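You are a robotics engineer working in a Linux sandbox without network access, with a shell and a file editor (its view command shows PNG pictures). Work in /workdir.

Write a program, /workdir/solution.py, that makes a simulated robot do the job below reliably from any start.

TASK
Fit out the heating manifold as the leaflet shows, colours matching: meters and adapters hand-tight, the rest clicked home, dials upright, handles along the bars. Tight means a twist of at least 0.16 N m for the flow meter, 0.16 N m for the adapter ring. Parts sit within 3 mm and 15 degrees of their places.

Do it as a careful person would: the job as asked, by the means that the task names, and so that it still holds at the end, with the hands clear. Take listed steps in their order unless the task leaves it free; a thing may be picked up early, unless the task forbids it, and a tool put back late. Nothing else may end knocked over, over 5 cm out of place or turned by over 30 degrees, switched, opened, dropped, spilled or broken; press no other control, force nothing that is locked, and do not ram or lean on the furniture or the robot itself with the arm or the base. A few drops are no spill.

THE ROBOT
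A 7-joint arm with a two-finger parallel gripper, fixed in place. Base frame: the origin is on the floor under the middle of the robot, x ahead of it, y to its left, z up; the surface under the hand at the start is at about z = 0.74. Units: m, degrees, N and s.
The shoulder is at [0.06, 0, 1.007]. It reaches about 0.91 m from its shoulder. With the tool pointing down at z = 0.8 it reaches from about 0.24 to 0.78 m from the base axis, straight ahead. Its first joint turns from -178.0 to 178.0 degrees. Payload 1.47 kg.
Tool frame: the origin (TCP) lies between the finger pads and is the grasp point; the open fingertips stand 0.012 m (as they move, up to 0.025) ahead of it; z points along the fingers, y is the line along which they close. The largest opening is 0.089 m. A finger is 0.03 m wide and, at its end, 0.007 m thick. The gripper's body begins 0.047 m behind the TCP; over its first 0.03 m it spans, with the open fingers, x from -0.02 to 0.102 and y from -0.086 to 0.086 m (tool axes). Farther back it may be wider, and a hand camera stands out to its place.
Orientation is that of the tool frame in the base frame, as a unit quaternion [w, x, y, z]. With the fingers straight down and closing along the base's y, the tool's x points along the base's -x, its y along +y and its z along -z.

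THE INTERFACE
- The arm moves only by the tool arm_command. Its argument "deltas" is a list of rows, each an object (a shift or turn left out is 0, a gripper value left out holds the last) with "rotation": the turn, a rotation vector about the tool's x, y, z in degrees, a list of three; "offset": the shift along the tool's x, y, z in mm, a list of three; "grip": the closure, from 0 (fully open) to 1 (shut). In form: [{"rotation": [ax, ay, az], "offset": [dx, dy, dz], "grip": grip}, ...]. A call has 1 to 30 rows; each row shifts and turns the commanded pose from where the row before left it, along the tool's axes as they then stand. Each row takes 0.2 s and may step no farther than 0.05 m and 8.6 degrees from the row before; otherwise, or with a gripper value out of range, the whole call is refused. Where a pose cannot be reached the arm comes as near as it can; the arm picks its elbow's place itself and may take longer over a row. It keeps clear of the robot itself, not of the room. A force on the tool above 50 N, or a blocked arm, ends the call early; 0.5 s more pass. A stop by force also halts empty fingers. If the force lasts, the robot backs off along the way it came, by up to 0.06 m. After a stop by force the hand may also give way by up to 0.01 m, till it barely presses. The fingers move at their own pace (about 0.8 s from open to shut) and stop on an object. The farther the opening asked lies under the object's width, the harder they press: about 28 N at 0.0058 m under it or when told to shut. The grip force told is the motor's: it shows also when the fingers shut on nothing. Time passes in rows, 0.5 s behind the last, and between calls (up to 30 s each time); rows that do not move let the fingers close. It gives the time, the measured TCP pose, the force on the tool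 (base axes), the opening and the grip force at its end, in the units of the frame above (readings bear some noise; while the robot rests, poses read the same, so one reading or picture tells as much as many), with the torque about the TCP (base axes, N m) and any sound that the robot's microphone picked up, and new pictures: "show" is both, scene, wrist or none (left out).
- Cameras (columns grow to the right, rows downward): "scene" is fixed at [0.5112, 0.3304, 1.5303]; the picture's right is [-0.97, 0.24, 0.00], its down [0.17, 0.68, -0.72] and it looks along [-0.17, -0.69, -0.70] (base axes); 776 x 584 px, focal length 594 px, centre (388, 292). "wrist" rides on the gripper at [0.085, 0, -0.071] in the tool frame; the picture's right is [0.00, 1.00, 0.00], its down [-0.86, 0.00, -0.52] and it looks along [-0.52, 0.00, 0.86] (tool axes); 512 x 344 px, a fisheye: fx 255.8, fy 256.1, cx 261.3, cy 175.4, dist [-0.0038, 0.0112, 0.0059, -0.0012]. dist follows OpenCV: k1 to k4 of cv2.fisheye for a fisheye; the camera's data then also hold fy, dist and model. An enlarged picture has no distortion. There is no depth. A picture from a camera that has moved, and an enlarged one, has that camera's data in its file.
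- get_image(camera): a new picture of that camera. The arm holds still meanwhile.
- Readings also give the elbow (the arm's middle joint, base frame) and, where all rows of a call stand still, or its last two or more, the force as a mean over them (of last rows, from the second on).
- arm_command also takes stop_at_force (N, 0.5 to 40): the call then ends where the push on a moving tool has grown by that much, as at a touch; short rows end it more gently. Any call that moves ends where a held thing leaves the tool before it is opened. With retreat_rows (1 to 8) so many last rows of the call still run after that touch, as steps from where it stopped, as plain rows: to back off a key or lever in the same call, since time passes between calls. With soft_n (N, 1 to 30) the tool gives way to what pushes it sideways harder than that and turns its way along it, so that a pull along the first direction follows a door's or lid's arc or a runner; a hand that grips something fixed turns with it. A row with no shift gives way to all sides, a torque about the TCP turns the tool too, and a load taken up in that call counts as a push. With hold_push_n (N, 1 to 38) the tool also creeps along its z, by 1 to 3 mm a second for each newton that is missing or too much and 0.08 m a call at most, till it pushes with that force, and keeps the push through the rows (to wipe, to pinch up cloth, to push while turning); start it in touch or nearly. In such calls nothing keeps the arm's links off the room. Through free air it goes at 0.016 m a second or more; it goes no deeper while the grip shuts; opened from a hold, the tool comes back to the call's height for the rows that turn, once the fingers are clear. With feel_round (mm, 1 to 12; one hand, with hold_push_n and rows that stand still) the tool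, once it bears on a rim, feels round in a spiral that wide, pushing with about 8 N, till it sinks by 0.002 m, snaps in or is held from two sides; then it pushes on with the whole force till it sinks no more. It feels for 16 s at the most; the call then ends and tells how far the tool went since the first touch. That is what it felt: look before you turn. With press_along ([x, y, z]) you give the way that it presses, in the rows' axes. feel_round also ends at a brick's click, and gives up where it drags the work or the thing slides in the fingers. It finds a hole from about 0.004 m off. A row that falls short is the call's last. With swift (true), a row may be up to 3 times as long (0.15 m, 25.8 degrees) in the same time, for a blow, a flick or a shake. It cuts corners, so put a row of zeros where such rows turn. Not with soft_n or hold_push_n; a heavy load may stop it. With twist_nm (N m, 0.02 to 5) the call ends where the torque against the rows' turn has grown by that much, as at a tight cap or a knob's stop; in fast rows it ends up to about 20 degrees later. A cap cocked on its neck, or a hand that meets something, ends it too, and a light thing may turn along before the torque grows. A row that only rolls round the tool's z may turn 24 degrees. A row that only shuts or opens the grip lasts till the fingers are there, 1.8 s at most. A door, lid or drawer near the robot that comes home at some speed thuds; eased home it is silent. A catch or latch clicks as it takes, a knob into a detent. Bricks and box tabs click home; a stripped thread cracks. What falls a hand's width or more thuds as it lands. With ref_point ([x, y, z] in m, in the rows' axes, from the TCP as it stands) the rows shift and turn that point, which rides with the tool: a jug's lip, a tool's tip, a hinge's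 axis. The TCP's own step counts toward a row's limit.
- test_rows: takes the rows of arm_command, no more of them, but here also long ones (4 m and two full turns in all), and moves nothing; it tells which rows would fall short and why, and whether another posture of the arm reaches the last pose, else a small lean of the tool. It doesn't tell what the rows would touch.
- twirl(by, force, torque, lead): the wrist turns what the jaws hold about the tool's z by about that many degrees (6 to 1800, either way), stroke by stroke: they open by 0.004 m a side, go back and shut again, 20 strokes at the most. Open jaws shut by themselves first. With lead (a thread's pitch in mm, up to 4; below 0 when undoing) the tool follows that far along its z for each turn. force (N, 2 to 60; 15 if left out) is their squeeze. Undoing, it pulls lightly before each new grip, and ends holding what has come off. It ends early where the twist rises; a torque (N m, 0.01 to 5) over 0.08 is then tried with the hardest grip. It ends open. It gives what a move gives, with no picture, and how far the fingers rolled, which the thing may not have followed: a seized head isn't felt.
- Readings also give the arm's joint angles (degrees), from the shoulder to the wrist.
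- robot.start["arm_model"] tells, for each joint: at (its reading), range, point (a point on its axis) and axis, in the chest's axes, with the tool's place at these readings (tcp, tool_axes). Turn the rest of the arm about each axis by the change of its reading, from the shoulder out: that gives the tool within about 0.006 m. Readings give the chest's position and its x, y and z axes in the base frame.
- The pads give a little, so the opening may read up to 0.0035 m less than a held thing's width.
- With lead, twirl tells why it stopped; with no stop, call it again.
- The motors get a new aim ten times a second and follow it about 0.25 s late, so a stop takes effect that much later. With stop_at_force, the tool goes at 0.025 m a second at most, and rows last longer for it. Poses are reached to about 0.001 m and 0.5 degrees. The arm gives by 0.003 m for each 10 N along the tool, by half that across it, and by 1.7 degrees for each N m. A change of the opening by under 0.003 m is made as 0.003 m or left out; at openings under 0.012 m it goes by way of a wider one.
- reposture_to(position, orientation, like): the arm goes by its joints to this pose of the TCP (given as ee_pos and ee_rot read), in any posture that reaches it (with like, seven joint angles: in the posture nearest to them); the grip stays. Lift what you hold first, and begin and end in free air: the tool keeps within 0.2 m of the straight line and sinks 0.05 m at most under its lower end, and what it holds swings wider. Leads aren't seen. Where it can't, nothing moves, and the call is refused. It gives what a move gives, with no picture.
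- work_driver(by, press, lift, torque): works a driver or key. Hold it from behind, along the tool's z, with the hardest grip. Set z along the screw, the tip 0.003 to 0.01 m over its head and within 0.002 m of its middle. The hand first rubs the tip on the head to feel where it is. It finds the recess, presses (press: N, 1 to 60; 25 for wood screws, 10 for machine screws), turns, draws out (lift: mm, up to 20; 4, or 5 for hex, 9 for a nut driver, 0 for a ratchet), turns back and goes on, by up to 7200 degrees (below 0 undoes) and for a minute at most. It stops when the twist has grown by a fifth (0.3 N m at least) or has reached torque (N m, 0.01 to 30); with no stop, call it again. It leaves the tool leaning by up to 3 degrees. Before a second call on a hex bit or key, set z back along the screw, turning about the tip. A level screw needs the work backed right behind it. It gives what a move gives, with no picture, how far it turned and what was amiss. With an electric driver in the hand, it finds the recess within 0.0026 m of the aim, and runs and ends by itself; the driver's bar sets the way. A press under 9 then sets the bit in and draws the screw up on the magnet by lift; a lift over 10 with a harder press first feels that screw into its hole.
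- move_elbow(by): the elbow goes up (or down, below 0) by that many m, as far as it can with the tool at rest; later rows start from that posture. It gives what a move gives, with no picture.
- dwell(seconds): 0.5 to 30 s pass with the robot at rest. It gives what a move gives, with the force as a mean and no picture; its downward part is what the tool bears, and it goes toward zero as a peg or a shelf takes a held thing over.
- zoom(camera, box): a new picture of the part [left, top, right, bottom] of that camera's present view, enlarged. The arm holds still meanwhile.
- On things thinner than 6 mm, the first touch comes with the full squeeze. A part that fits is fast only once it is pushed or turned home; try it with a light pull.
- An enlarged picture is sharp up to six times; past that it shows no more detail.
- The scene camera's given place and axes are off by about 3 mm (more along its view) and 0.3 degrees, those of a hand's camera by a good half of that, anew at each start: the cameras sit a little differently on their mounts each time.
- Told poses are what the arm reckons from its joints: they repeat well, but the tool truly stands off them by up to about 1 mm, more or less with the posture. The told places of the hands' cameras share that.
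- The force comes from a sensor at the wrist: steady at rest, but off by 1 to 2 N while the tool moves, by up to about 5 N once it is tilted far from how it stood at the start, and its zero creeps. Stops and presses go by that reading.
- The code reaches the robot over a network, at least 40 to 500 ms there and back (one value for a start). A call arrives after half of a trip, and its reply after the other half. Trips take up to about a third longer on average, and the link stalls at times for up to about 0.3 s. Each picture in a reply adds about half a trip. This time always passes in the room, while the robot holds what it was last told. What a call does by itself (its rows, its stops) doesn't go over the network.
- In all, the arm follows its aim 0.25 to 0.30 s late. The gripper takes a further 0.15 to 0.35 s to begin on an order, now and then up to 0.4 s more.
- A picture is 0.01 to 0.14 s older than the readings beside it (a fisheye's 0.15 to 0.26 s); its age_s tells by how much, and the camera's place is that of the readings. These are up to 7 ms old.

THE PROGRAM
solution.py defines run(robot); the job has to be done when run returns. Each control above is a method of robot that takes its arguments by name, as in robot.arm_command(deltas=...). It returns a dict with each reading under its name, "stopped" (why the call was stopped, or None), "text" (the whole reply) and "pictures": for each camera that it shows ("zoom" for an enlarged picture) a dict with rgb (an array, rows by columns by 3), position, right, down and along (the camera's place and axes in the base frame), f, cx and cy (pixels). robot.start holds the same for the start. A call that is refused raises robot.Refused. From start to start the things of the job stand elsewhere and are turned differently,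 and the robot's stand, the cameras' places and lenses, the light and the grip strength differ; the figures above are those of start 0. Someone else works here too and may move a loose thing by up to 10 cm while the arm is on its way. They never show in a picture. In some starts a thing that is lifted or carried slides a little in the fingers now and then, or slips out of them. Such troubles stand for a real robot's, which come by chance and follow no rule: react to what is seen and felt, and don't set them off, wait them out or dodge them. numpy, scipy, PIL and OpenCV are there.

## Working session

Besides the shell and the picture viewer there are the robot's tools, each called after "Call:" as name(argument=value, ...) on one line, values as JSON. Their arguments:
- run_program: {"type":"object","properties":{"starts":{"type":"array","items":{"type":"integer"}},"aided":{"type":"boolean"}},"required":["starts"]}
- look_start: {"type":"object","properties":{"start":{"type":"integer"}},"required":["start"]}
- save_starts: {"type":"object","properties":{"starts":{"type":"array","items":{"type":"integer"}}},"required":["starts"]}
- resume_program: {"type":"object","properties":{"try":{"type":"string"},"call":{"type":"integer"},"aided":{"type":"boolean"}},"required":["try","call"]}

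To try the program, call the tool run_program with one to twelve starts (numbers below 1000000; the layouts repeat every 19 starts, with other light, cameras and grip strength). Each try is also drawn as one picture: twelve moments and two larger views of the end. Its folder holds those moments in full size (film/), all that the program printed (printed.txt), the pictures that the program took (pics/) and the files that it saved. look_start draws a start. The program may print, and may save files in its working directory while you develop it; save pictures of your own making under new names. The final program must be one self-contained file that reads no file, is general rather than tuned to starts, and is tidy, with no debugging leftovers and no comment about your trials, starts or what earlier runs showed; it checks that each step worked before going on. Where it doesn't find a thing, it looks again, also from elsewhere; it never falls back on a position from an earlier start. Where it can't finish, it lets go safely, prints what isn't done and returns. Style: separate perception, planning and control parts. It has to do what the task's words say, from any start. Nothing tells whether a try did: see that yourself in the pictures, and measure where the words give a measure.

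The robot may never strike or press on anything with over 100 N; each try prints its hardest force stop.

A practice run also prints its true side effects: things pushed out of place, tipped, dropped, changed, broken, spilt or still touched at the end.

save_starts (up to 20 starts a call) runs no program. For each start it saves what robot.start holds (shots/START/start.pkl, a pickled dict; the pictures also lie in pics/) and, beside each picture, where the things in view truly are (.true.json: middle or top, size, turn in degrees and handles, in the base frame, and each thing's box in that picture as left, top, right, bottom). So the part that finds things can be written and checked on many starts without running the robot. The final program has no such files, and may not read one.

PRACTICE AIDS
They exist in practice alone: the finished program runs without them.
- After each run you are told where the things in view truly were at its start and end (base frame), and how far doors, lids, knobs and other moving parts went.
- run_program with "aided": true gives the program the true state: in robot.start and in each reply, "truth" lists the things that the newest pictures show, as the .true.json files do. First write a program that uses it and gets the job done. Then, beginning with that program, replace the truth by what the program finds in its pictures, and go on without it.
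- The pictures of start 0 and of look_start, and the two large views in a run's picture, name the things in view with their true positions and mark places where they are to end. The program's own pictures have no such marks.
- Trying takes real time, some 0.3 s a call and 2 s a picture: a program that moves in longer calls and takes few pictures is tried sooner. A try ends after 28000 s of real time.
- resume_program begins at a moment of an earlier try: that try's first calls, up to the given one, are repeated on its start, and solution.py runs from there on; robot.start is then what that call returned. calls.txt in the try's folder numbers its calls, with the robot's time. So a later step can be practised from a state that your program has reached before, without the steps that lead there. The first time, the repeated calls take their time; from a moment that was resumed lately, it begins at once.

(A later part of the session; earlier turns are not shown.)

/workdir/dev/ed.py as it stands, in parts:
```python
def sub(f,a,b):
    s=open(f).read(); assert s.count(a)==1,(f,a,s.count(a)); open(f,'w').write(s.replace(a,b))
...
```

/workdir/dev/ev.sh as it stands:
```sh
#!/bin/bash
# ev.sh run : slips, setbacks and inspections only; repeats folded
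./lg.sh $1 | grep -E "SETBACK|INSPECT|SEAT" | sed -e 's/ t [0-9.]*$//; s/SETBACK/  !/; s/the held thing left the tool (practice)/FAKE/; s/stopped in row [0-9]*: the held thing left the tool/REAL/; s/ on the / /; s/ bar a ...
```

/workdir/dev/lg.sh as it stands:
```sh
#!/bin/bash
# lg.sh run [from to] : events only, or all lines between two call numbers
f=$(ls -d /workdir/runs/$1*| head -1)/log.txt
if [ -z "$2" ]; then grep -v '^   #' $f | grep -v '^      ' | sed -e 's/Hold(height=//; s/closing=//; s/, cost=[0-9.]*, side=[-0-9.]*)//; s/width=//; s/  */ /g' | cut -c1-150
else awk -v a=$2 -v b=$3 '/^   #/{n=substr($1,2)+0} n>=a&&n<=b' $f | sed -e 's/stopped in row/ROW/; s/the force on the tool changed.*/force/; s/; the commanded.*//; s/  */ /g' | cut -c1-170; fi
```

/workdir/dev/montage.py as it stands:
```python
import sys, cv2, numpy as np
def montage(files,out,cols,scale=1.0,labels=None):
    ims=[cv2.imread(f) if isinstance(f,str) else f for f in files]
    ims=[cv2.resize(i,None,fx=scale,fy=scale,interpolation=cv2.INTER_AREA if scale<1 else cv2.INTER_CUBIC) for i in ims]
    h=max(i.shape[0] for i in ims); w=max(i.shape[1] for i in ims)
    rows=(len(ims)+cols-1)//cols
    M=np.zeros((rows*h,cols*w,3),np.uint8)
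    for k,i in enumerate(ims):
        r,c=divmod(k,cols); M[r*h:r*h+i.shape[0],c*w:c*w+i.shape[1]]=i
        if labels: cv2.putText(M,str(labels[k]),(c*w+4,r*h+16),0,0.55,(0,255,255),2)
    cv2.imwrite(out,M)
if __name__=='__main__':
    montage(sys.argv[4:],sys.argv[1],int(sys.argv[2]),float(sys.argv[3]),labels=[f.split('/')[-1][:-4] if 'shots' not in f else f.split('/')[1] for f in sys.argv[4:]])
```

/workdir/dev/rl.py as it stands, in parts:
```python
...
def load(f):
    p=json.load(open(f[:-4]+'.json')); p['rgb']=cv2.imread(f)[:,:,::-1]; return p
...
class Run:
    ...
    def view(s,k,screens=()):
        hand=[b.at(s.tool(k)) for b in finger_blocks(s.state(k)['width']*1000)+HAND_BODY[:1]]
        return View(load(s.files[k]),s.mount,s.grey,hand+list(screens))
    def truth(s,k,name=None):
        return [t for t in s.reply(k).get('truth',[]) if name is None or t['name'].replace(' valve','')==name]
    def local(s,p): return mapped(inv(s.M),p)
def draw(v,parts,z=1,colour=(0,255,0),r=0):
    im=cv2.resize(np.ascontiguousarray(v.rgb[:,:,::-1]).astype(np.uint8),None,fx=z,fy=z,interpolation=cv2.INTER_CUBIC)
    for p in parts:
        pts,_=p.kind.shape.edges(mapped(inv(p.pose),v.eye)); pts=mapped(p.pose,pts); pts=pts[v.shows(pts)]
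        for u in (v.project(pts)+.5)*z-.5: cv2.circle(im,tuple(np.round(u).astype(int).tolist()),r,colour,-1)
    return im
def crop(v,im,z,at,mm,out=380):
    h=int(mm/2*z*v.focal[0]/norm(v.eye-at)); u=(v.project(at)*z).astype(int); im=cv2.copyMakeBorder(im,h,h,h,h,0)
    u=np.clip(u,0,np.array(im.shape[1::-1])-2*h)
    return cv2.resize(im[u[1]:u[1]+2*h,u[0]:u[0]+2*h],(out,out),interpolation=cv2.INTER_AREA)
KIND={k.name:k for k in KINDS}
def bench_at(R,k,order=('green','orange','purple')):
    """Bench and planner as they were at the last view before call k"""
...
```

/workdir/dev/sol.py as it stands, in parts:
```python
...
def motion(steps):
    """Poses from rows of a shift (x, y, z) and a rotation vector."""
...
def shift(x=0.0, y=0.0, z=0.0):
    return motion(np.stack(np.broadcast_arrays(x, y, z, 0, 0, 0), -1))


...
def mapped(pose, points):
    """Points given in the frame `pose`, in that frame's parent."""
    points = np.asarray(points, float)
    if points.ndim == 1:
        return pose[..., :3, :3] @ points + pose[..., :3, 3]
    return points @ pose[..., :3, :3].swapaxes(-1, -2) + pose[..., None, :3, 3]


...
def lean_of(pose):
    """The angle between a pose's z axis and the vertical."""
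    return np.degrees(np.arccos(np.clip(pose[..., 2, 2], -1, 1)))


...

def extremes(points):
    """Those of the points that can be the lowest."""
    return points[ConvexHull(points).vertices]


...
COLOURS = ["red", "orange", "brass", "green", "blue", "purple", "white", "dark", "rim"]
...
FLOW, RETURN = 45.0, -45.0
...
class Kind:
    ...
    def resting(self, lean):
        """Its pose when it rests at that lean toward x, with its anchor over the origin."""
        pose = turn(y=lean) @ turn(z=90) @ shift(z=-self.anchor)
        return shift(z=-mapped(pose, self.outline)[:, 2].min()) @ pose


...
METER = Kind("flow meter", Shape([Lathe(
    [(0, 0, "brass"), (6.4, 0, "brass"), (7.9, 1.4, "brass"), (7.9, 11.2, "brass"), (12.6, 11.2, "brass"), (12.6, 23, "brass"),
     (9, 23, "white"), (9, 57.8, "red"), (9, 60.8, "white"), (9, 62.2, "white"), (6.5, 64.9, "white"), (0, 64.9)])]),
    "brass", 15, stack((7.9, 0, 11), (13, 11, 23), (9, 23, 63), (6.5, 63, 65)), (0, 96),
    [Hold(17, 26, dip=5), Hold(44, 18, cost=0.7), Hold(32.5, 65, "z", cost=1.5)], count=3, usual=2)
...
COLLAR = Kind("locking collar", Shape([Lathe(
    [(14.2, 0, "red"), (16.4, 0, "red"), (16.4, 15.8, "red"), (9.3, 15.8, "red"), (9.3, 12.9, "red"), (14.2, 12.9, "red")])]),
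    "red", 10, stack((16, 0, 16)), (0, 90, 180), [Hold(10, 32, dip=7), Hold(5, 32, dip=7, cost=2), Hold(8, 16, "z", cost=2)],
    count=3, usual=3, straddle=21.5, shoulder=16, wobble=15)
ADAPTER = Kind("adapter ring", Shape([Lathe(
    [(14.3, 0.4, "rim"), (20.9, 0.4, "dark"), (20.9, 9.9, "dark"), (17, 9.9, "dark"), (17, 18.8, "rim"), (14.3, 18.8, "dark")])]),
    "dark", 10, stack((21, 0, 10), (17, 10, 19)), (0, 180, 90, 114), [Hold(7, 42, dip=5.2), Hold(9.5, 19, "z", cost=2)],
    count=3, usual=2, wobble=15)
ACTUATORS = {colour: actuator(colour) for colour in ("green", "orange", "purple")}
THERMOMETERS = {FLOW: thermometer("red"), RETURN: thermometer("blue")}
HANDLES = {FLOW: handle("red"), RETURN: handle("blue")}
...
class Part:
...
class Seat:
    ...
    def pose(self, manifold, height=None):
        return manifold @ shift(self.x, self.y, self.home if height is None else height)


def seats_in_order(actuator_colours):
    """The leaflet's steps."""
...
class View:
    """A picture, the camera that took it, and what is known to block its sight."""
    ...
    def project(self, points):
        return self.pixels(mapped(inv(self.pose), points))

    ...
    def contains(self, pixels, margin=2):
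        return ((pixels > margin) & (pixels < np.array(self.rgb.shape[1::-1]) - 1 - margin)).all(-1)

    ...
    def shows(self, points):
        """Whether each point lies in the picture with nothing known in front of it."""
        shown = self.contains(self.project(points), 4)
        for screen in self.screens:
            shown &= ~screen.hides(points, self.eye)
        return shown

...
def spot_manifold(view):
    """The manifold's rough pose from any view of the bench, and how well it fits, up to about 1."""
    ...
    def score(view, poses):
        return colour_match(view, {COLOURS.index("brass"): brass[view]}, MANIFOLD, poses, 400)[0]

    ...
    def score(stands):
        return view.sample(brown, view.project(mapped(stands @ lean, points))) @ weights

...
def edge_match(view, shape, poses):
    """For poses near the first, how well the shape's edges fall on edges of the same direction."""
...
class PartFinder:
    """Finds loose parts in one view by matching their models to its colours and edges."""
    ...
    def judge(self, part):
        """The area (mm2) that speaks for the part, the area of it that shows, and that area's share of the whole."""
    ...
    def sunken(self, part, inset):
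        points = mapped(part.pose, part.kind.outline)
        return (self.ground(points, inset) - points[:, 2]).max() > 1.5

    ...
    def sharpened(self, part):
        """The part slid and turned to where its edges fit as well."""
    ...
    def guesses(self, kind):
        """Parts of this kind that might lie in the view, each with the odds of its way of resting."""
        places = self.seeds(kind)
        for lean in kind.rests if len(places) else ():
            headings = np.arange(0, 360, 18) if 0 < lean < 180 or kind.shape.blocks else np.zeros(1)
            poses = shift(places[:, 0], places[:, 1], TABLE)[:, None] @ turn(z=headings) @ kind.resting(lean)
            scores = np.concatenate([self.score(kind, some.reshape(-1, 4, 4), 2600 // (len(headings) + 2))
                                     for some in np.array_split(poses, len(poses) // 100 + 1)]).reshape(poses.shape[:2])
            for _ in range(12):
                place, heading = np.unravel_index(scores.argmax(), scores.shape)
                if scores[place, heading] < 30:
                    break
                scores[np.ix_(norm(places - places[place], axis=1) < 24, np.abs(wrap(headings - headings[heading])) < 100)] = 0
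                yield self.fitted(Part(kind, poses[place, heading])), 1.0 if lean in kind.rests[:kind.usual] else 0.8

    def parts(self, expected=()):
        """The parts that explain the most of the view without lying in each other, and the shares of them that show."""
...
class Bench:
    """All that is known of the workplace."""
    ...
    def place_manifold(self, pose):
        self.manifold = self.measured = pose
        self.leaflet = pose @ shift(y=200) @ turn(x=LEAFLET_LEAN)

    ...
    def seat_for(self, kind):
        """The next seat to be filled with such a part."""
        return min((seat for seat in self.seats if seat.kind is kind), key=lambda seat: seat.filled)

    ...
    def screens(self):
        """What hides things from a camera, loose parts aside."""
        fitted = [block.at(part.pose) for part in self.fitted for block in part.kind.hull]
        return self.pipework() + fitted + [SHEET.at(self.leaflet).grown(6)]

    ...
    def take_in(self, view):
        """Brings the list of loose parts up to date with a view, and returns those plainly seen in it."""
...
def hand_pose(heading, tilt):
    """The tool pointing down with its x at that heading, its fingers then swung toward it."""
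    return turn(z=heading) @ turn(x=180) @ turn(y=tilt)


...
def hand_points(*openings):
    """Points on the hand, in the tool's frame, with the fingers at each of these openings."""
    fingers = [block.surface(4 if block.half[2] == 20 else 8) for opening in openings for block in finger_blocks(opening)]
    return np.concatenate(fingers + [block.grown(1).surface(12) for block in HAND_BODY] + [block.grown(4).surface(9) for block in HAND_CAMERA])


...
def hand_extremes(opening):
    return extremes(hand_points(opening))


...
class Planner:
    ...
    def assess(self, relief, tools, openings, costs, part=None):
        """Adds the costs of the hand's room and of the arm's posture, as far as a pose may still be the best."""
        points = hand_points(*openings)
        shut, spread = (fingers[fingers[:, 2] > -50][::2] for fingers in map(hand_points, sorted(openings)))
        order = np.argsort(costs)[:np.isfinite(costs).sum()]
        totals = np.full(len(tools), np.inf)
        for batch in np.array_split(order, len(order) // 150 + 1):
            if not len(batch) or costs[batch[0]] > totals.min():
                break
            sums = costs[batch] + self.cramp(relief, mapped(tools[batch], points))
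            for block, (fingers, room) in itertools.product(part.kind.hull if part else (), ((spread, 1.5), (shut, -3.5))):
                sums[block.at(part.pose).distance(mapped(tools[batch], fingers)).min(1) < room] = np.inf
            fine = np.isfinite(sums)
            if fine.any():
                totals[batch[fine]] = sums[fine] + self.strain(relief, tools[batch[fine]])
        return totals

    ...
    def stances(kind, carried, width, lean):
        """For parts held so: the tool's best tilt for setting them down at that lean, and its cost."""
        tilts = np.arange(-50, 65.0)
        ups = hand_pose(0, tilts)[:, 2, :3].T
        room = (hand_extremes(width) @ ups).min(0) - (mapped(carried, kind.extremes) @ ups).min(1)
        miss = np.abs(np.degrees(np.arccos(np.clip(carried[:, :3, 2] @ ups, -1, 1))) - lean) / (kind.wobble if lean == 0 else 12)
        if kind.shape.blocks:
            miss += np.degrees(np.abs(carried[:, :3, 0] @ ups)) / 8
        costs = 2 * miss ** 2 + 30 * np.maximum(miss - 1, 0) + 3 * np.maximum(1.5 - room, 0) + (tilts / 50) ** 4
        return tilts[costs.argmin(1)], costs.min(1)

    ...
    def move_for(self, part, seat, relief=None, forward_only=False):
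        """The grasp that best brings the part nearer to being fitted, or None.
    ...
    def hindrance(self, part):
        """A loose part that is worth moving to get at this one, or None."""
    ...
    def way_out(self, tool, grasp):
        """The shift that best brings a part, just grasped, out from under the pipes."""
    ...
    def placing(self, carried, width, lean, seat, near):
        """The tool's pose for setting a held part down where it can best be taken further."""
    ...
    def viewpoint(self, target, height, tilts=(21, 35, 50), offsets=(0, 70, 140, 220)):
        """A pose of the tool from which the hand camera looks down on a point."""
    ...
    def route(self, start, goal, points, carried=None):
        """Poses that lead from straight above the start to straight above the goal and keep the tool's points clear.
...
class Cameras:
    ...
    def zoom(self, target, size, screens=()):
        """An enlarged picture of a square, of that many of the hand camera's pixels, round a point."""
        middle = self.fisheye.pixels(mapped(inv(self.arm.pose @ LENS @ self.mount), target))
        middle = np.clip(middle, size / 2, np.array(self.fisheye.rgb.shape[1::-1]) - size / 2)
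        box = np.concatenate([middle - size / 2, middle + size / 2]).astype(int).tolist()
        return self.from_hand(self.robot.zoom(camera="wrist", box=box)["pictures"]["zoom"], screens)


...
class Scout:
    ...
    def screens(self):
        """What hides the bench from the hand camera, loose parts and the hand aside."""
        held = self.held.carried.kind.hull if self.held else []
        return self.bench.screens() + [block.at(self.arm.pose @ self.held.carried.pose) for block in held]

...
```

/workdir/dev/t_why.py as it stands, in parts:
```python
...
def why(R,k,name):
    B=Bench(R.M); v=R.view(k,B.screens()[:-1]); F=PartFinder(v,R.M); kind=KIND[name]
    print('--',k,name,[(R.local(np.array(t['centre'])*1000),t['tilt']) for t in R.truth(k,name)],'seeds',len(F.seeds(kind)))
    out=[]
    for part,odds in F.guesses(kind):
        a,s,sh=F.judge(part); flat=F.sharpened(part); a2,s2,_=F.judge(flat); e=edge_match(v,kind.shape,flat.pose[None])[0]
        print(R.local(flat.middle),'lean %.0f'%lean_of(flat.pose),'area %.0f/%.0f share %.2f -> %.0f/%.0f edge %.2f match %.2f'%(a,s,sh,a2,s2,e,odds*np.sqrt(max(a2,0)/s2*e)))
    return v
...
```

View /workdir/runs/021_start44/film.png

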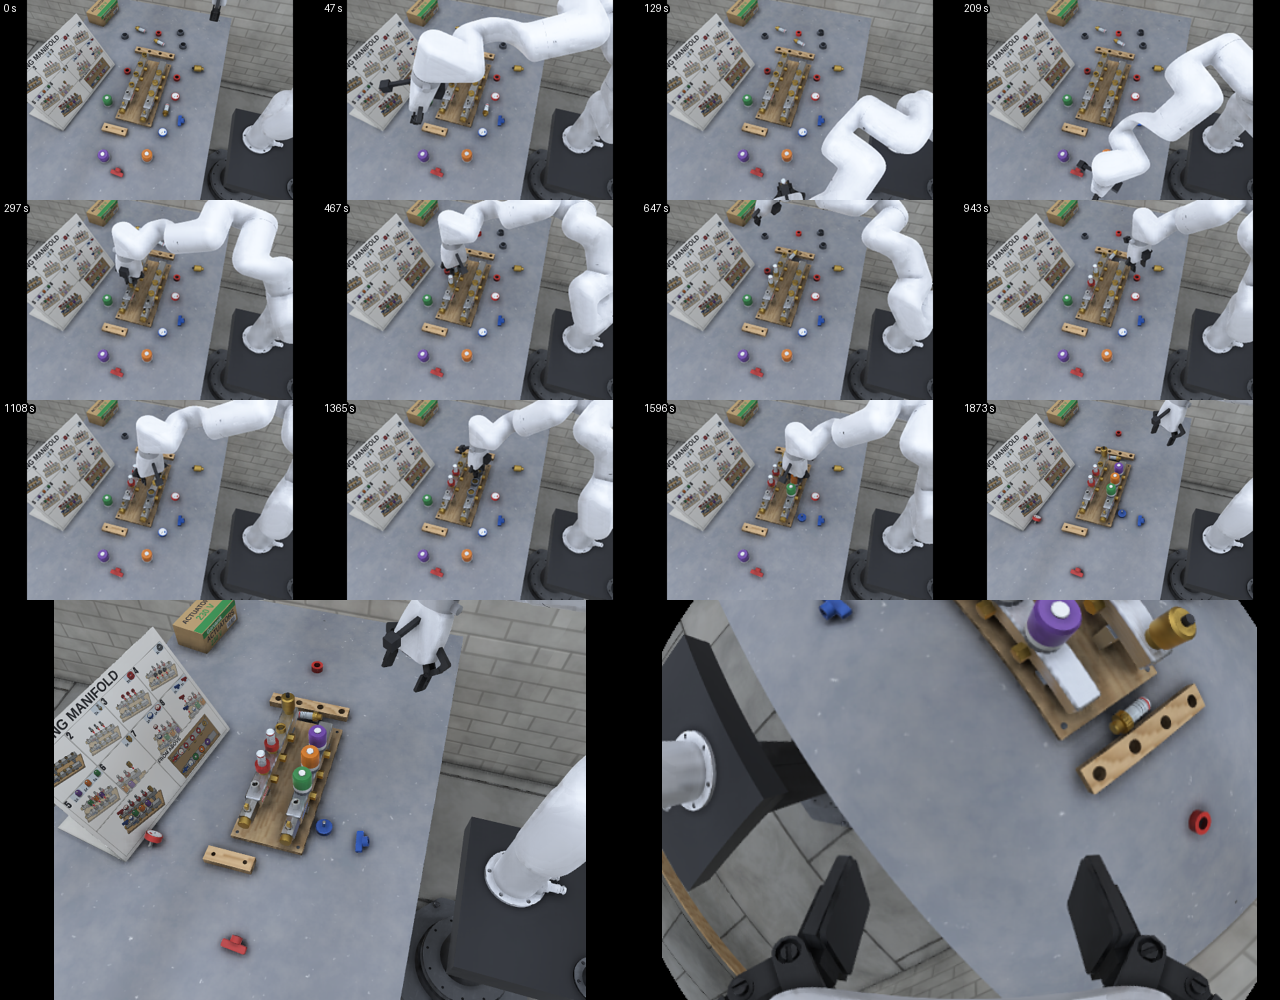

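```bash
cd /workdir/dev; cat > t_mem.py <<'E'
from rl import *
import tracemalloc,time,resource
print('rss0',resource.getrusage(0).ru_maxrss//1024)
R=Run('021_start40')
b,P=bench_at(R,45)
def meas(name,f):
    tracemalloc.start(); t=time.time(); r=f(); p=tracemalloc.get_traced_memory()[1]; tracemalloc.stop()
    print(name,'%.0f MB %.1f s'%(p/1e6,time.time()-t),'rss',resource.getrusage(0).ru_maxrss//1024); return r
k=[e[1] for e in R.L['events'] if e[0]=='view'][1]
v=R.view(k,b.screens())
meas('take_in',lambda:b.take_in(v))
from sol import *
for kind,lean in ((THERMOMETERS[RETURN],180),(THERMOMETERS[RETURN],49),(COLLAR,180),(METER,96),(HANDLES[FLOW],108),(ACTUATORS['green'],180),(ADAPTER,0)):
    part=Part(kind,R.M@shift(-130,-115,0)@kind.resting(lean)); b.loose=[p for p in b.loose if norm(p.middle-part.middle)>45]+[part]
    seat=b.seat_for(kind)
    g=meas('%s %d move_for'%(kind.name,lean),lambda:P.move_for(part,seat))
    meas('   hindrance',lambda:P.hindrance(part))
    if g and g.lean is not None: meas('   placing',lambda:P.placing(g.carried,g.hold.width,g.lean,seat,part.middle))
meas('route',lambda:P.route(R.M@shift(-300,-100,200)@hand_pose(0,0),R.M@shift(300,-100,200)@hand_pose(0,0),hand_points(89,40),g.carried))
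meas('viewpoint',lambda:P.viewpoint(R.M[:3,3],330))
meas('way_out',lambda:P.way_out(g.tool,g))
meas('spot',lambda:spot_manifold(View(R.L['start']['pictures']['scene'])))
E
export OMP_NUM_THREADS=1; python3 t_mem.py
```

```text
rss0 90
take_in 60 MB 6.2 s rss 192
blue thermometer 180 move_for 1574 MB 9.9 s rss 1697
   hindrance 1573 MB 20.0 s rss 1697
   placing 133 MB 0.5 s rss 1697
blue thermometer 49 move_for 91 MB 1.9 s rss 1697
   hindrance 91 MB 1.9 s rss 1697
   placing 65 MB 0.3 s rss 1697
locking collar 180 move_for 439 MB 1.7 s rss 1697
   hindrance 439 MB 3.3 s rss 1697
   placing 92 MB 0.3 s rss 1697
flow meter 96 move_for 78 MB 2.0 s rss 1697
   hindrance 78 MB 1.9 s rss 1697
   placing 99 MB 0.3 s rss 1697
red handle 108 move_for 68 MB 0.3 s rss 1697
   hindrance 67 MB 0.5 s rss 1697
   placing 66 MB 3.0 s rss 1697
green actuator 180 move_for 1585 MB 8.5 s rss 1747
   hindrance 1585 MB 16.8 s rss 1747
   placing 161 MB 0.4 s rss 1747
adapter ring 0 move_for 47 MB 0.2 s rss 1747
   hindrance 47 MB 0.2 s rss 1747
route 56 MB 0.2 s rss 1747
viewpoint 30 MB 0.1 s rss 1747
way_out 98 MB 0.1 s rss 1747
spot 35 MB 2.1 s rss 1747
```

```bash
cd /workdir/dev; cat ed.py; python3 - <<'E'
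from ed import *
sub(D,'''        room = (hand_extremes(width) @ ups).min(0) - (mapped(carried, kind.extremes) @ ups).min(1)
''','''        lowest = np.concatenate([(mapped(batch, kind.extremes) @ ups).min(1) for batch in batches(carried, 100)])
        room = (hand_extremes(width) @ ups).min(0) - lowest
''')
sub(D,'for batch in np.array_split(order, len(order) // 150 + 1):','for batch in batches(order, 100):')
sub(C,'''            scores = np.concatenate([self.score(kind, some.reshape(-1, 4, 4), 2600 // (len(headings) + 2))
                                     for some in np.array_split(poses, len(poses) // 100 + 1)]).reshape(poses.shape[:2])''','''            scores = np.concatenate([self.score(kind, batch.reshape(-1, 4, 4), 2600 // (len(headings) + 2))
                                     for batch in batches(poses, 100)]).reshape(poses.shape[:2])''')
sub(A,'''def extremes(points):''','''def batches(rows, size):
    return np.array_split(rows, len(rows) // size + 1)


def extremes(points):''')
E
python3 -c "import build"; export OMP_NUM_THREADS=1; python3 t_mem.py; cat t_see.py
```

```text
def sub(f,a,b):
    s=open(f).read(); assert s.count(a)==1,(f,a,s.count(a)); open(f,'w').write(s.replace(a,b))
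def between(f,a,b,new):
    s=open(f).read(); assert s.count(a)==1,(f,a,s.count(a)); i=s.index(a); j=s.index(b,i+1) if b else len(s); open(f,'w').write(s[:i]+new+s[j:])
A,B,C,D,E,F=['/workdir/src/'+n+'.py' for n in('a_geometry','b_models','c_perception','d_planning','e_control','f_job')]
rss0 90
take_in 60 MB 6.4 s rss 192
blue thermometer 180 move_for 113 MB 7.7 s rss 282
   hindrance 113 MB 16.1 s rss 284
   placing 47 MB 0.2 s rss 284
blue thermometer 49 move_for 58 MB 1.9 s rss 284
   hindrance 58 MB 2.0 s rss 284
   placing 65 MB 0.3 s rss 284
locking collar 180 move_for 54 MB 1.5 s rss 284
   hindrance 54 MB 3.1 s rss 284
   placing 49 MB 0.2 s rss 284
flow meter 96 move_for 59 MB 2.0 s rss 284
   hindrance 58 MB 1.8 s rss 284
   placing 49 MB 0.2 s rss 284
red handle 108 move_for 58 MB 0.3 s rss 284
   hindrance 57 MB 0.5 s rss 284
   placing 49 MB 2.7 s rss 284
green actuator 180 move_for 97 MB 6.6 s rss 284
   hindrance 97 MB 13.9 s rss 284
   placing 50 MB 0.2 s rss 284
adapter ring 0 move_for 47 MB 0.2 s rss 284
   hindrance 47 MB 0.2 s rss 284
route 56 MB 0.2 s rss 284
viewpoint 30 MB 0.1 s rss 284
way_out 98 MB 0.1 s rss 284
spot 35 MB 2.0 s rss 284
# t_see.py run:call:x,y,z[:mm] ... crops of the first picture at/after the call that shows the point
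from rl import *
ims=[]
for a in sys.argv[1:]:
    n,k,p,*mm=a.split(':'); R=Run(n); at=mapped(R.M,np.array(p.split(','),float))
    for j in R.files:
        if j>=int(k) and R.calls[j-1][0]=='zoom':
            v=R.view(j)
            if v.contains(v.project(at),40) and v.shows(at[None])[0]:
                im=crop(v,draw(v,[],2),2,at,float(mm[0]) if mm else 170,400); cv2.putText(im,'%s #%d'%(n[4:],j),(5,18),0,0.6,(0,255,0),2); ims.append(im); break
while len(ims)%3: ims.append(0*ims[0])
cv2.imwrite('/workdir/view/m.png',np.vstack([np.hstack(ims[i:i+3]) for i in range(0,len(ims),3)]))
```

```bash
cd /workdir/dev; cat > t_44.py <<'E'
from rl import *
M=motion([593.38, -129.67, 739.94, 0.0, -0.0, -89.94]); mount=motion([-0.77, -2.68, -2.74, 0.02, -0.22, 0.06])
b=Bench(); b.place_manifold(M); b.seats=seats_in_order(('green','orange','purple'))
for s in b.seats[:2]: s.filled=True
at=mapped(M,[184,30,12]); ims=[]
fs=sorted(glob.glob('/workdir/runs/021_start44/pics/*zoom.png'),key=lambda f:int(os.path.basename(f).split('_')[0]))
for f in fs:
    n=int(os.path.basename(f).split('_')[0])
    if not 280<n<420: continue
    v=View(load(f),mount,None,b.screens())
    if v.contains(v.project(at),60) and v.shows(at[None])[0] and len(ims)<6:
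        F=PartFinder(v,M); found=[(p,s) for p,s in F.parts() if norm(p.middle-at)<70]
        print(n,[(p.kind.name,mapped(inv(M),p.middle),round(lean_of(p.pose)),round(p.match,2),round(s,2)) for p,s in found])
        for g,o in F.guesses(METER):
            if norm(g.middle-at)<50: print('    guess',mapped(inv(M),g.middle),round(lean_of(g.pose)),np.array(F.judge(g)),F.sunken(g,4),F.sunken(g,1.5))
        ims.append(crop(v,draw(v,[p for p,s in found],2),2,at,170,380))
while len(ims)%3: ims.append(0*ims[0])
cv2.imwrite('/workdir/view/m.png',np.vstack([np.hstack(ims[i:i+3]) for i in range(0,len(ims),3)]))
E
export OMP_NUM_THREADS=1; python3 t_44.py
```

```text
310 [('flow meter', array([190.4,  26.3,  32.6]), 0, np.float64(0.34), np.float64(1.0))]
    guess [190.4  26.4  32.6] 0 [131.3 416.8   1. ] False False
    guess [193.7  22.4  12. ] 96 [ 331.8 1144.1    1. ] True True
314 [('flow meter', array([193.5,  26.2,  25. ]), 105, np.float64(0.31), np.float64(1.0))]
    guess [185.1  24.   12. ] 96 [ 331.2 1116.5    1. ] True True
318 []
    guess [201.3  17.4  32.6] 0 [169.2 510.4   1. ] True True
    guess [184.1  30.1  12. ] 96 [ 281.2 1109.4    1. ] True True
321 []
    guess [200.1  19.5  12. ] 96 [ 313.7 1087.5    1. ] True True
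324 [('flow meter', array([192.5,  23.2,  27.3]), 101, np.float64(0.33), np.float64(1.0))]
    guess [196.1  23.5  12. ] 96 [ 402.3 1137.3    1. ] True True
328 [('flow meter', array([192.2,  21.8,  27.3]), 101, np.float64(0.31), np.float64(1.0))]
    guess [197.2  27.7  12. ] 96 [ 411.4 1123.9    1. ] True True
```

View /workdir/view/m.png

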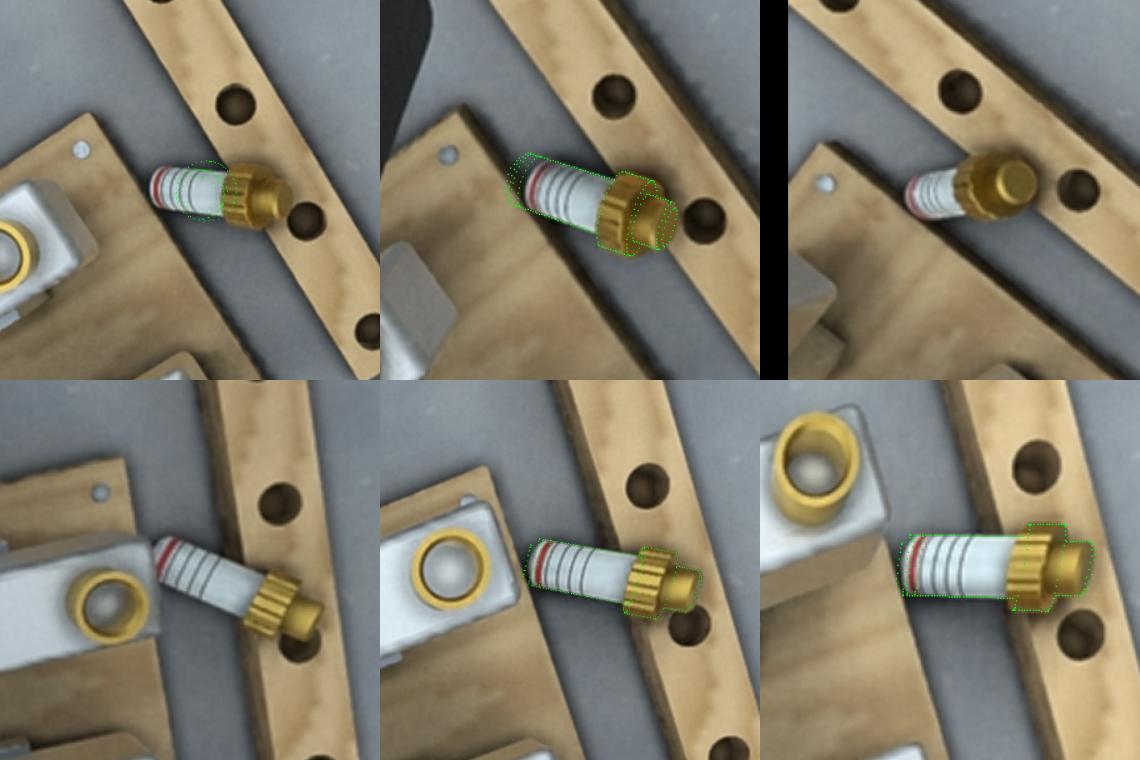

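```bash
cd /workdir/dev; for s in 45 47 39; do echo "== $s"; ./ev.sh 021_start$s 330; done; cat t_seat.py
```

```text
== 45

flow meter flow -62 mm: ! FAKE #91;
flow meter flow 0 mm: ! FAKE #164; ! FAKE #217; ! FAKE #252; ! FAKE #312; INSPECT ('flow meter [ -8.3 36.9 117.6] lean 21 m0.62', 'TRUE-est [-54.3 8.3 0.4] tilt 0 #317; ! FAKE #378; INSPECT ('flow meter [ -8.4 36.8 117.6] lean 21 m0.64', 'TRUE-est [-54.3 8.3 0.4] tilt 0 #383;
locking collar flow 62 mm: ! FAKE #647; ! the locking collar is not where it was #670; ! the locking collar is not where it was #743; ! there is no way to grasp the locking collar #750; ! the locking collar is not where it was #765; ! there is no way to grasp the locking collar #769; ! there is no way to grasp the locking collar
adapter ring return -62 mm: ! FAKE #798; INSPECT ('adapter ring [-61.9 -45. 65.4] lean 0 m0.78', 'TRUE-est [-0.5 0.2 0.6] tilt 0 #805; INSPECT ('adapter ring [-61.7 -45.3 65.6] lean 0 m0.79', 'TRUE-est [-0.7 0.4 0.4] tilt 0 #812;
locking collar flow 62 mm: ! there is no way to grasp the locking collar #1306; ! there is no way to grasp the locking collar #1311; ! there is no way to grasp the locking collar #1315; ! there is no way to grasp the locking collar #1319; ! there is no way to grasp the locking collar #1323; ! there is no way to grasp the locking
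== 47

flow meter flow 0 mm: ! FAKE #177; INSPECT ('flow meter [ -1. 44.5 123.9] lean 0 m0.79', 'TRUE-est [-0.2 0.8 -0.8] tilt 0 #184; INSPECT ('flow meter [ -0.1 45.4 122.5] lean 0 m0.79', 'TRUE-est [-1.1 -0.1 0.6] tilt 0 #190;
flow meter flow 62 mm: ! FAKE #262;
locking collar flow -62 mm: ! FAKE #358;
locking collar flow 62 mm: ! FAKE #449; ! the locking collar is not where it was #527; ! no locking collar is to be seen #638;
adapter ring return 62 mm: ! FAKE #813;
purple actuator return 62 mm: ! FAKE #957; ! FAKE #980; ! FAKE #983; ! no purple actuator is to be seen #1100;
air vent flow 124 mm: ! no air vent is to be seen #1153;
locking collar flow 62 mm: ! no locking collar is to be seen #1398;
purple actuator return 62 mm: ! no purple actuator is to be seen #1450;
air vent flow 124 mm: ! no air vent is to be seen #1501;
== 39

flow meter flow -62 mm: ! REAL #51;
flow meter flow 62 mm: ! FAKE #196;
locking collar flow 0 mm: ! FAKE #336; ! FAKE #352; ! REAL #367;
adapter ring return -62 mm: ! FAKE #485;
adapter ring return 62 mm: ! FAKE #679; ! the arm does not get there #696; ! the adapter ring is not where it was #714; ! the adapter ring is not where it was #738; ! the adapter ring is not where it was #826; ! the adapter ring is not where it was #848; ! the adapter ring is not where it was #910; ! the adapter ring is not wher
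red thermometer flow -112 mm: ! FAKE #1103; ! there is no way to grasp the red thermometer #1204; ! there is no way to grasp the red thermometer #1208; ! there is no way to grasp the red thermometer #1212; ! there is no way to grasp the red thermometer #1216; ! there is no way to grasp the red thermometer #1220; ! there is no wa
adapter ring return 62 mm: ! the adapter ring is not where it was #1375; ! the adapter ring is not where it was #1402; ! the adapter ring is not where it was #1490; ! the adapter ring is not where it was #1514; ! the adapter ring is not where it was #1535; ! the adapter ring is not where it was #1559; ! the adapter ring is not w
red thermometer flow -112 mm: ! there is no way to grasp the red thermometer #1670; ! there is no way to grasp the red thermometer #1674; ! there is no way to grasp the red thermometer #1678; ! there is no way to grasp the red thermometer #1682; ! there is no way to grasp the red thermometer #1686; ! there is no way to grasp the
from rl import *
import re,time
ims=[]
for d in [d for a in sys.argv[1:] for d in sorted(glob.glob('/workdir/runs/'+a))]:
    name=os.path.basename(d); seat=None; R=None
    for line in open(d+'/log.txt'):
        if line.startswith('SEAT'): seat=line[5:].split(' call')[0]
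        if 'INSPECT' in line:
            k=int(line.split()[-1]); R=R or Run(name); b,_=bench_at(R,k)
            order=eval(re.search(r'ORDER (.*)',open(d+'/log.txt').read()).group(1)); b,_=bench_at(R,k,order)
            s=[s for s in b.seats if str(s)==seat][0]
            for q in b.seats: q.filled=b.seats.index(q)<b.seats.index(s)
            v=R.view(k,b.screens()); t0=time.time(); p=find_on_seat(v,s,R.M); at=s.pose(R.M,s.rest+s.kind.height/2)[:3,3]
            T=[(R.local(np.array(t['centre'])*1000),t['tilt']) for t in R.truth(k,s.kind.name) if norm((np.array(t['centre'])*1000-at)[:2])<30]
            print(name[1:3]+name[9:],k,seat[:14],'%.1fs'%(time.time()-t0),p and (R.local(p.middle),'lean %.0f m%.2f r%.2f'%(lean_of(p.pose),p.match,rating(v,p))),'TRUE',T)
            im=crop(v,draw(v,[p] if p else [],2),2,at,100,230); cv2.putText(im,'%s #%d'%(name[1:3]+name[9:],k),(3,14),0,0.5,(0,255,255),1); ims.append(im)
while len(ims)%6: ims.append(0*ims[0])
cv2.imwrite('/workdir/view/m.png',np.vstack([np.hstack(ims[i:i+6]) for i in range(0,len(ims),6)]))
```

```bash
cd /workdir/dev; cat > t_where.py <<'E'
# t_where.py run name : the last true places of parts with that name, with the calls that showed them
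from rl import *
R=Run(sys.argv[1]); last={}
for name in sys.argv[2:]:
    seen=[]
    for k in R.files:
        for t in R.truth(k,name):
            p=R.local(np.array(t['centre'])*1000)
            for s in seen:
                if norm(s[0]-p)<3: s[2].append(k); break
            else: seen.append([p,t['tilt'],[k]])
    for p,t,ks in seen: print(name,p,'tilt',t,'calls',ks[0],'..',ks[-1],len(ks))
E
python3 t_where.py 021_start47 "purple actuator" "air vent" "locking collar"; python3 t_where.py 021_start45 "locking collar" | tail -4;  python3 t_where.py 021_start39 "adapter ring" "red thermometer"| tail -8
```

```text
purple actuator [-422.9  -62.7   25.1] tilt 0 calls 1 .. 955 163
purple actuator [-430.9  -59.7   25.1] tilt 0 calls 962 .. 970 3
purple actuator [ 61.  -44.6 133.1] tilt 0 calls 975 .. 976 2
purple actuator [-239.9 -528.3 -672.9] tilt 91 calls 988 .. 1501 131
air vent [  82.3 -162.5   16.1] tilt 90 calls 1 .. 976 168
air vent [ 100.  -469.5 -677.9] tilt 90 calls 988 .. 1501 131
locking collar [ -89.8 -136.9    8.1] tilt 0 calls 1 .. 415 69
locking collar [ 10.5 199.3   8.1] tilt 0 calls 1 .. 371 62
locking collar [ 52.7 113.4   8.1] tilt 0 calls 1 .. 337 56
locking collar [ 319.2 -134.    39.1] tilt 0 calls 341 .. 341 1
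locking collar [ 319.2 -134.     8.1] tilt 0 calls 350 .. 355 2
locking collar [ 230.3 -162.2    8.1] tilt 0 calls 363 .. 440 14
locking collar [ 349.3 -149.9   39.1] tilt 0 calls 376 .. 376 1
locking collar [ 350.3 -149.9    8.1] tilt 0 calls 385 .. 390 2
locking collar [-63.2  45.2 194.1] tilt 0 calls 395 .. 396 2
locking collar [-63.2  45.2 104.1] tilt 0 calls 410 .. 1501 232
locking collar [  0.8  45.3 195.1] tilt 0 calls 419 .. 420 2
locking collar [ -1.2  45.3 104.1] tilt 0 calls 435 .. 1501 228
locking collar [ 62.8  45.4 194.1] tilt 0 calls 444 .. 445 2
locking collar [ 66.8  39.4 143.1] tilt 59 calls 454 .. 831 75
locking collar [ 64.8  45.4 142.1] tilt 42 calls 883 .. 1501 149
locking collar [ -1.6  45.3 195. ] tilt 0 calls 617 .. 618 2
locking collar [ -0.6  45.3 104. ] tilt 0 calls 633 .. 1340 117
locking collar [ 61.4  46.4 194. ] tilt 0 calls 642 .. 643 2
locking collar [ 54.4  48.4 143. ] tilt 57 calls 652 .. 1340 113
adapter ring [  0.2 -44.8 108.8] tilt 0 calls 602 .. 603 2
adapter ring [  0.2 -44.8  61.8] tilt 0 calls 671 .. 1703 265
adapter ring [ 84.4 157.1  18.8] tilt 114 calls 684 .. 1703 263
red thermometer [-180.5  169.4   15.8] tilt 0 calls 1 .. 1076 197
red thermometer [-354.9  -75.3   46.8] tilt 1 calls 1080 .. 1080 1
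red thermometer [-353.9  -74.3   15.8] tilt 0 calls 1089 .. 1094 2
red thermometer [-111.7   45.4  153.8] tilt 0 calls 1098 .. 1099 2
red thermometer [-387.4  295.7   18.8] tilt 90 calls 1108 .. 1703 157
```

```bash
cd /workdir/dev; ./lg.sh 021_start47 972 989 | cut -c1-190; python3 t_see.py 021_start47:454:62,45,140:120 021_start47:883:62,45,140:120 021_start45:652:62,45,140:120 021_start39:684:84,157,18:120 021_start39:712:84,157,18:120 021_start39:736:84,157,18:120
```

```text
 #972 t2212 n=30 [ 10.2 -73.2 167.9] F [ 0.6 0.4 -1.5] Mz -0.02 w41.9 j7 60 
 #973 t2214 n=5 [ 62.5 -42.8 164.9] F [ 0.8 0.3 -0.8] Mz -0.03 w41.9 j7 62 
 #974 t2215 n=2 [ 61.2 -44.6 148.2] F [ 0.8 0.2 -0.7] Mz -0.03 w41.9 j7 62 
 #975 zoom
 inhand m1.00 lean 0 TRUE-est [-0.6 0.8 -0. ] tilt 0 yaw 172.0(est -5) call 975
 #976 zoom
 refit [0. 0. 0.]
 #977 t2217 n=3 [ 62.1 -43.9 140.9] F [ 0.6 0.5 -1. ] Mz -0.02 w41.9 j7 47 
 #978 t2219 n=2 [ 60.7 -43.5 123.6] F [ 0.6 0.1 -0.8] Mz -0.02 w41.9 j7 46 
FAKE SLIP call 979
 #979 t2220 n=3 g=56 [ 60.7 -43.6 123.5] F [ 0.7 0.1 -0.1] Mz -0.02 w56.0 j7 47 
 #980 t2222 n=1 g=0 [ 60.8 -43.8 123.7] F [ 0.5 -0. 0.3] Mz -0.02 w41.6 j7 47 
SETBACK the held thing left the tool (practice) call 980
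 #981 t2225 stop_=12 n=8 [ 61. -44.1 152.6] F [ 0.6 0.2 -1.2] Mz -0.03 w41.6 j7 47 
FAKE SLIP call 982
 #982 t2228 n=9 [ 114. -134.2 89.2] F [ 0.8 -0.1 -0. ] Mz -0.01 w56.0 j7 39 
 #983 t2230 n=1 g=0 [ 114. -134.1 89.3] F [0.8 0. 0. ] Mz -0.01 w0.0 j7 40 thud, thud, thud 
SETBACK the held thing left the tool (practice) call 983
 #984 t2232 stop_=12 n=8 [ 113.8 -133.9 119. ] F [ 0.7 0.4 -0.1] Mz -0.02 w0.0 j7 41 
 #985 t2234 n=3 [ 113.8 -134.8 140.9] F [ 0.8 0. -0.1] Mz -0.03 w0.0 j7 42 
 #986 t2236 n=4 g=89 [ 60.7 -44. 176. ] F [0.5 0.1 0. ] Mz -0.02 w88.7 j7 33 
 #987 t2237 n=2 [ 62.7 -45.7 176. ] F [ 0.9 -0.1 0.2] Mz -0.02 w88.7 j7 32 
 #988 zoom
 INSPECT None call 988
 #989 t2241 n=2 [ 63. -45.5 184.6] F [0.8 0. 0. ] Mz -0.03 w88.7 j7 32 
```

View /workdir/view/m.png

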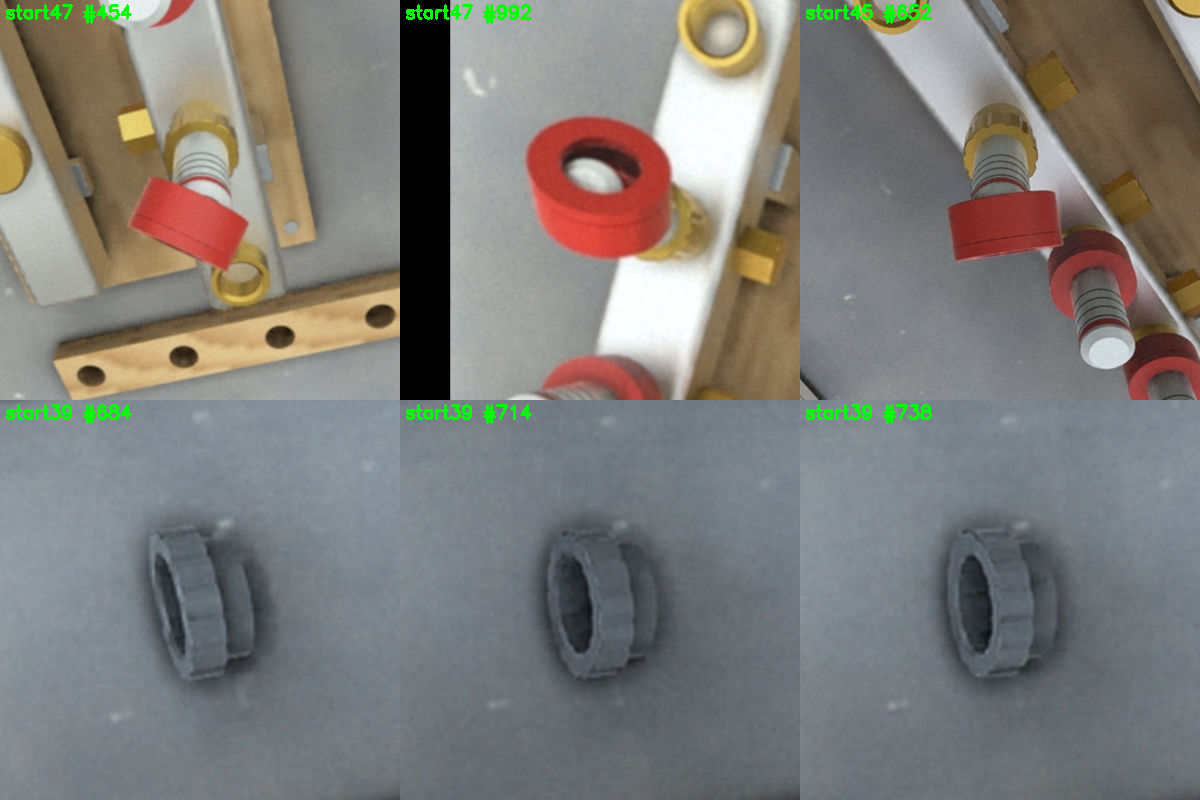

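```bash
cd /workdir/dev; cat > t_ad.py <<'E'
# t_ad.py run x,y,z from to kindname
from rl import *
R=Run(sys.argv[1]); at=mapped(R.M,np.array(sys.argv[2].split(','),float)); kind=KIND[sys.argv[5]]; ims=[]
for k in R.files:
    if int(sys.argv[3])<=k<=int(sys.argv[4]) and len(ims)<12:
        b,P=bench_at(R,k); v=R.view(k,b.screens())
        if v.contains(v.project(at),40) and v.shows(at[None])[0]:
            F=PartFinder(v,R.M); found=[(p,s) for p,s in F.parts() if norm(p.middle-at)<40]
            print(k,'d %.0f'%norm(v.eye-at),[(p.kind.name,R.local(p.middle),round(lean_of(p.pose)),'m%.2f'%p.match) for p,s in found])
            for g,o in F.guesses(kind):
                if norm(g.middle-at)<25:
                    s=F.sharpened(g); print('    guess',R.local(g.middle),round(lean_of(g.pose)),np.array(F.judge(g)),np.array(F.judge(s)),'edge %.2f'%edge_match(v,kind.shape,s.pose[None])[0])
            im=crop(v,draw(v,[p for p,s in found],2),2,at,110,240)
            e=np.dstack([F.evidence[COLOURS.index(kind.colour)]*127+128]*3).astype(np.uint8)
            ims+= [im,crop(v,cv2.resize(e,None,fx=2,fy=2),2,at,110,240)]
while len(ims)%4: ims.append(0*ims[0])
cv2.imwrite('/workdir/view/m.png',np.vstack([np.hstack(ims[i:i+4]) for i in range(0,len(ims),4)]))
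E
export OMP_NUM_THREADS=1; python3 t_ad.py 021_start39 84,157,18 684 760 "adapter ring"
```

```text
684 d 317 []
    guess [ 80.9 155.1   9.3] 0 [182.1 809.8   1. ] [ 93.7 805.8   1. ] edge 0.29
    guess [ 91.  150.1  20.7] 90 [193.5 934.9   1. ] [200.4 953.    1. ] edge 0.26
    guess [ 94.3 157.8  20.7] 90 [ 84.1 880.3   1. ] [ 60.4 867.7   1. ] edge 0.22
    guess [ 83.1 163.5  19.1] 114 [-24.1 913.4   1. ] [ 22.7 925.9   1. ] edge 0.13
    guess [ 87.9 157.1  19.1] 114 [  91.2 1235.7    1. ] [  89.7 1236.9    1. ] edge 0.26
    guess [ 84.1 148.2  19.1] 114 [ -53.4 1085.9    1. ] [ -27.  1085.3    1. ] edge 0.14
688 d 338 []
    guess [ 81.4 155.1   9.3] 0 [209.8 801.1   1. ] [189.  800.2   1. ] edge 0.25
    guess [ 91.4 150.   20.7] 90 [248.7 943.3   1. ] [235.  941.9   1. ] edge 0.29
    guess [ 94.4 159.7  20.7] 90 [103.2 883.4   1. ] [ 94.1 866.6   1. ] edge 0.25
    guess [ 94.8 155.9  20.7] 90 [261.2 920.9   1. ] [235.7 942.1   1. ] edge 0.30
    guess [ 83.  162.4  19.1] 114 [ 23.4 919.5   1. ] [ 51.6 928.2   1. ] edge 0.13
    guess [ 87.9 157.1  19.1] 114 [ 145.3 1258.9    1. ] [ 122.7 1266.2    1. ] edge 0.27
    guess [ 89.6 152.5  19.1] 114 [101.5 929.    1. ] [172.6 929.9   1. ] edge 0.27
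692 d 424 []
    guess [ 82.4 155.1   9.3] 0 [188.1 940.8   1. ] [191.8 941.9   1. ] edge 0.26
    guess [ 71.2 155.8  20.7] 90 [450.  879.4   1. ] [435.7 910.8   1. ] edge 0.21
    guess [ 72.9 160.   20.7] 90 [408.5 789.1   1. ] [362.2 756.7   1. ] edge 0.23
    guess [ 73.9 155.6  19.1] 114 [397.3 915.8   1. ] [350.2 888.5   1. ] edge 0.27
    guess [ 76.2 148.2  19.1] 114 [  55.9 1038.1    1. ] [ 120.2 1023.6    1. ] edge 0.19
    guess [ 80.1 146.4  19.1] 114 [  38.2 1242.3    1. ] [ -24.7 1240.5    1. ] edge 0.19
    guess [ 86.5 160.4  19.1] 114 [130.6 918.8   1. ] [131.7 920.    1. ] edge 0.14
700 d 309 []
    guess [ 82.4 152.6   9.3] 0 [ 50.2 730.1   1. ] [ 51.8 730.3   1. ] edge 0.27
    guess [ 82.  165.3  20.7] 90 [ 34.3 799.2   1. ] [ 34.1 788.9   1. ] edge 0.10
    guess [ 84.  165.6  20.7] 90 [ 80.4 762.    1. ] [ 86.9 747.7   1. ] edge 0.12
    guess [ 82.4 147.9  20.7] 90 [-121.5  791.8    1. ] [-127.2  791.8    1. ] edge 0.12
    guess [ 83.5 163.6  19.1] 114 [  25.9 1033.2    1. ] [  21.1 1033.6    1. ] edge 0.16
    guess [ 85.5 162.   19.1] 114 [ -62.1 1165.     1. ] [ -63.  1162.1    1. ] edge 0.19
704 d 404 []
    guess [ 81.9 153.1   9.3] 0 [105.4 716.1   1. ] [147.7 717.7   1. ] edge 0.30
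    guess [ 72.1 155.9  20.7] 90 [375.9 827.6   1. ] [340.1 832.1   1. ] edge 0.23
    guess [ 81.3 164.7  20.7] 90 [201.  780.8   1. ] [258.7 779.3   1. ] edge 0.18
    guess [ 72.5 146.8  20.7] 90 [181.2 800.3   1. ] [267.8 786.3   1. ] edge 0.22
    guess [ 72.2 158.9  20.7] 90 [403.2 795.7   1. ] [391.5 776.    1. ] edge 0.23
    guess [ 77.  151.3  19.1] 114 [124.6 982.2   1. ] [108.4 979.6   1. ] edge 0.24
    guess [ 85.4 146.6  19.1] 114 [   6.  1174.5    1. ] [ -31.8 1197.8    1. ] edge 0.18
    guess [ 83.6 162.2  19.1] 114 [  70.  1047.6    1. ] [  62.4 1046.     1. ] edge 0.17
    guess [ 78.3 143.8  19.1] 114 [ -52.  1113.2    1. ] [  41.  1151.9    1. ] edge 0.19
707 d 353 [('adapter ring', array([ 94.4, 155.5,  19.1]), 114, 'm0.36')]
    guess [ 93.  157.8  20.7] 90 [ 509.1 1144.8    1. ] [ 469.7 1146.1    1. ] edge 0.27
    guess [ 94.1 158.5  20.7] 90 [ 351.5 1038.9    1. ] [ 354.9 1037.8    1. ] edge 0.23
    guess [ 94.  155.6  19.1] 114 [568.3 780.8   1. ] [559.9 781.1   1. ] edge 0.28
    guess [ 91.8 161.8  19.1] 114 [ 101.1 1082.9    1. ] [ 123.3 1149.5    1. ] edge 0.11
    guess [ 91.6 158.2  19.1] 114 [ 172.1 1249.5    1. ] [ 157.1 1250.1    1. ] edge 0.16
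    guess [ 90.  160.6  19.1] 114 [429.4 813.3   1. ] [439.7 775.3   1. ] edge 0.19
```

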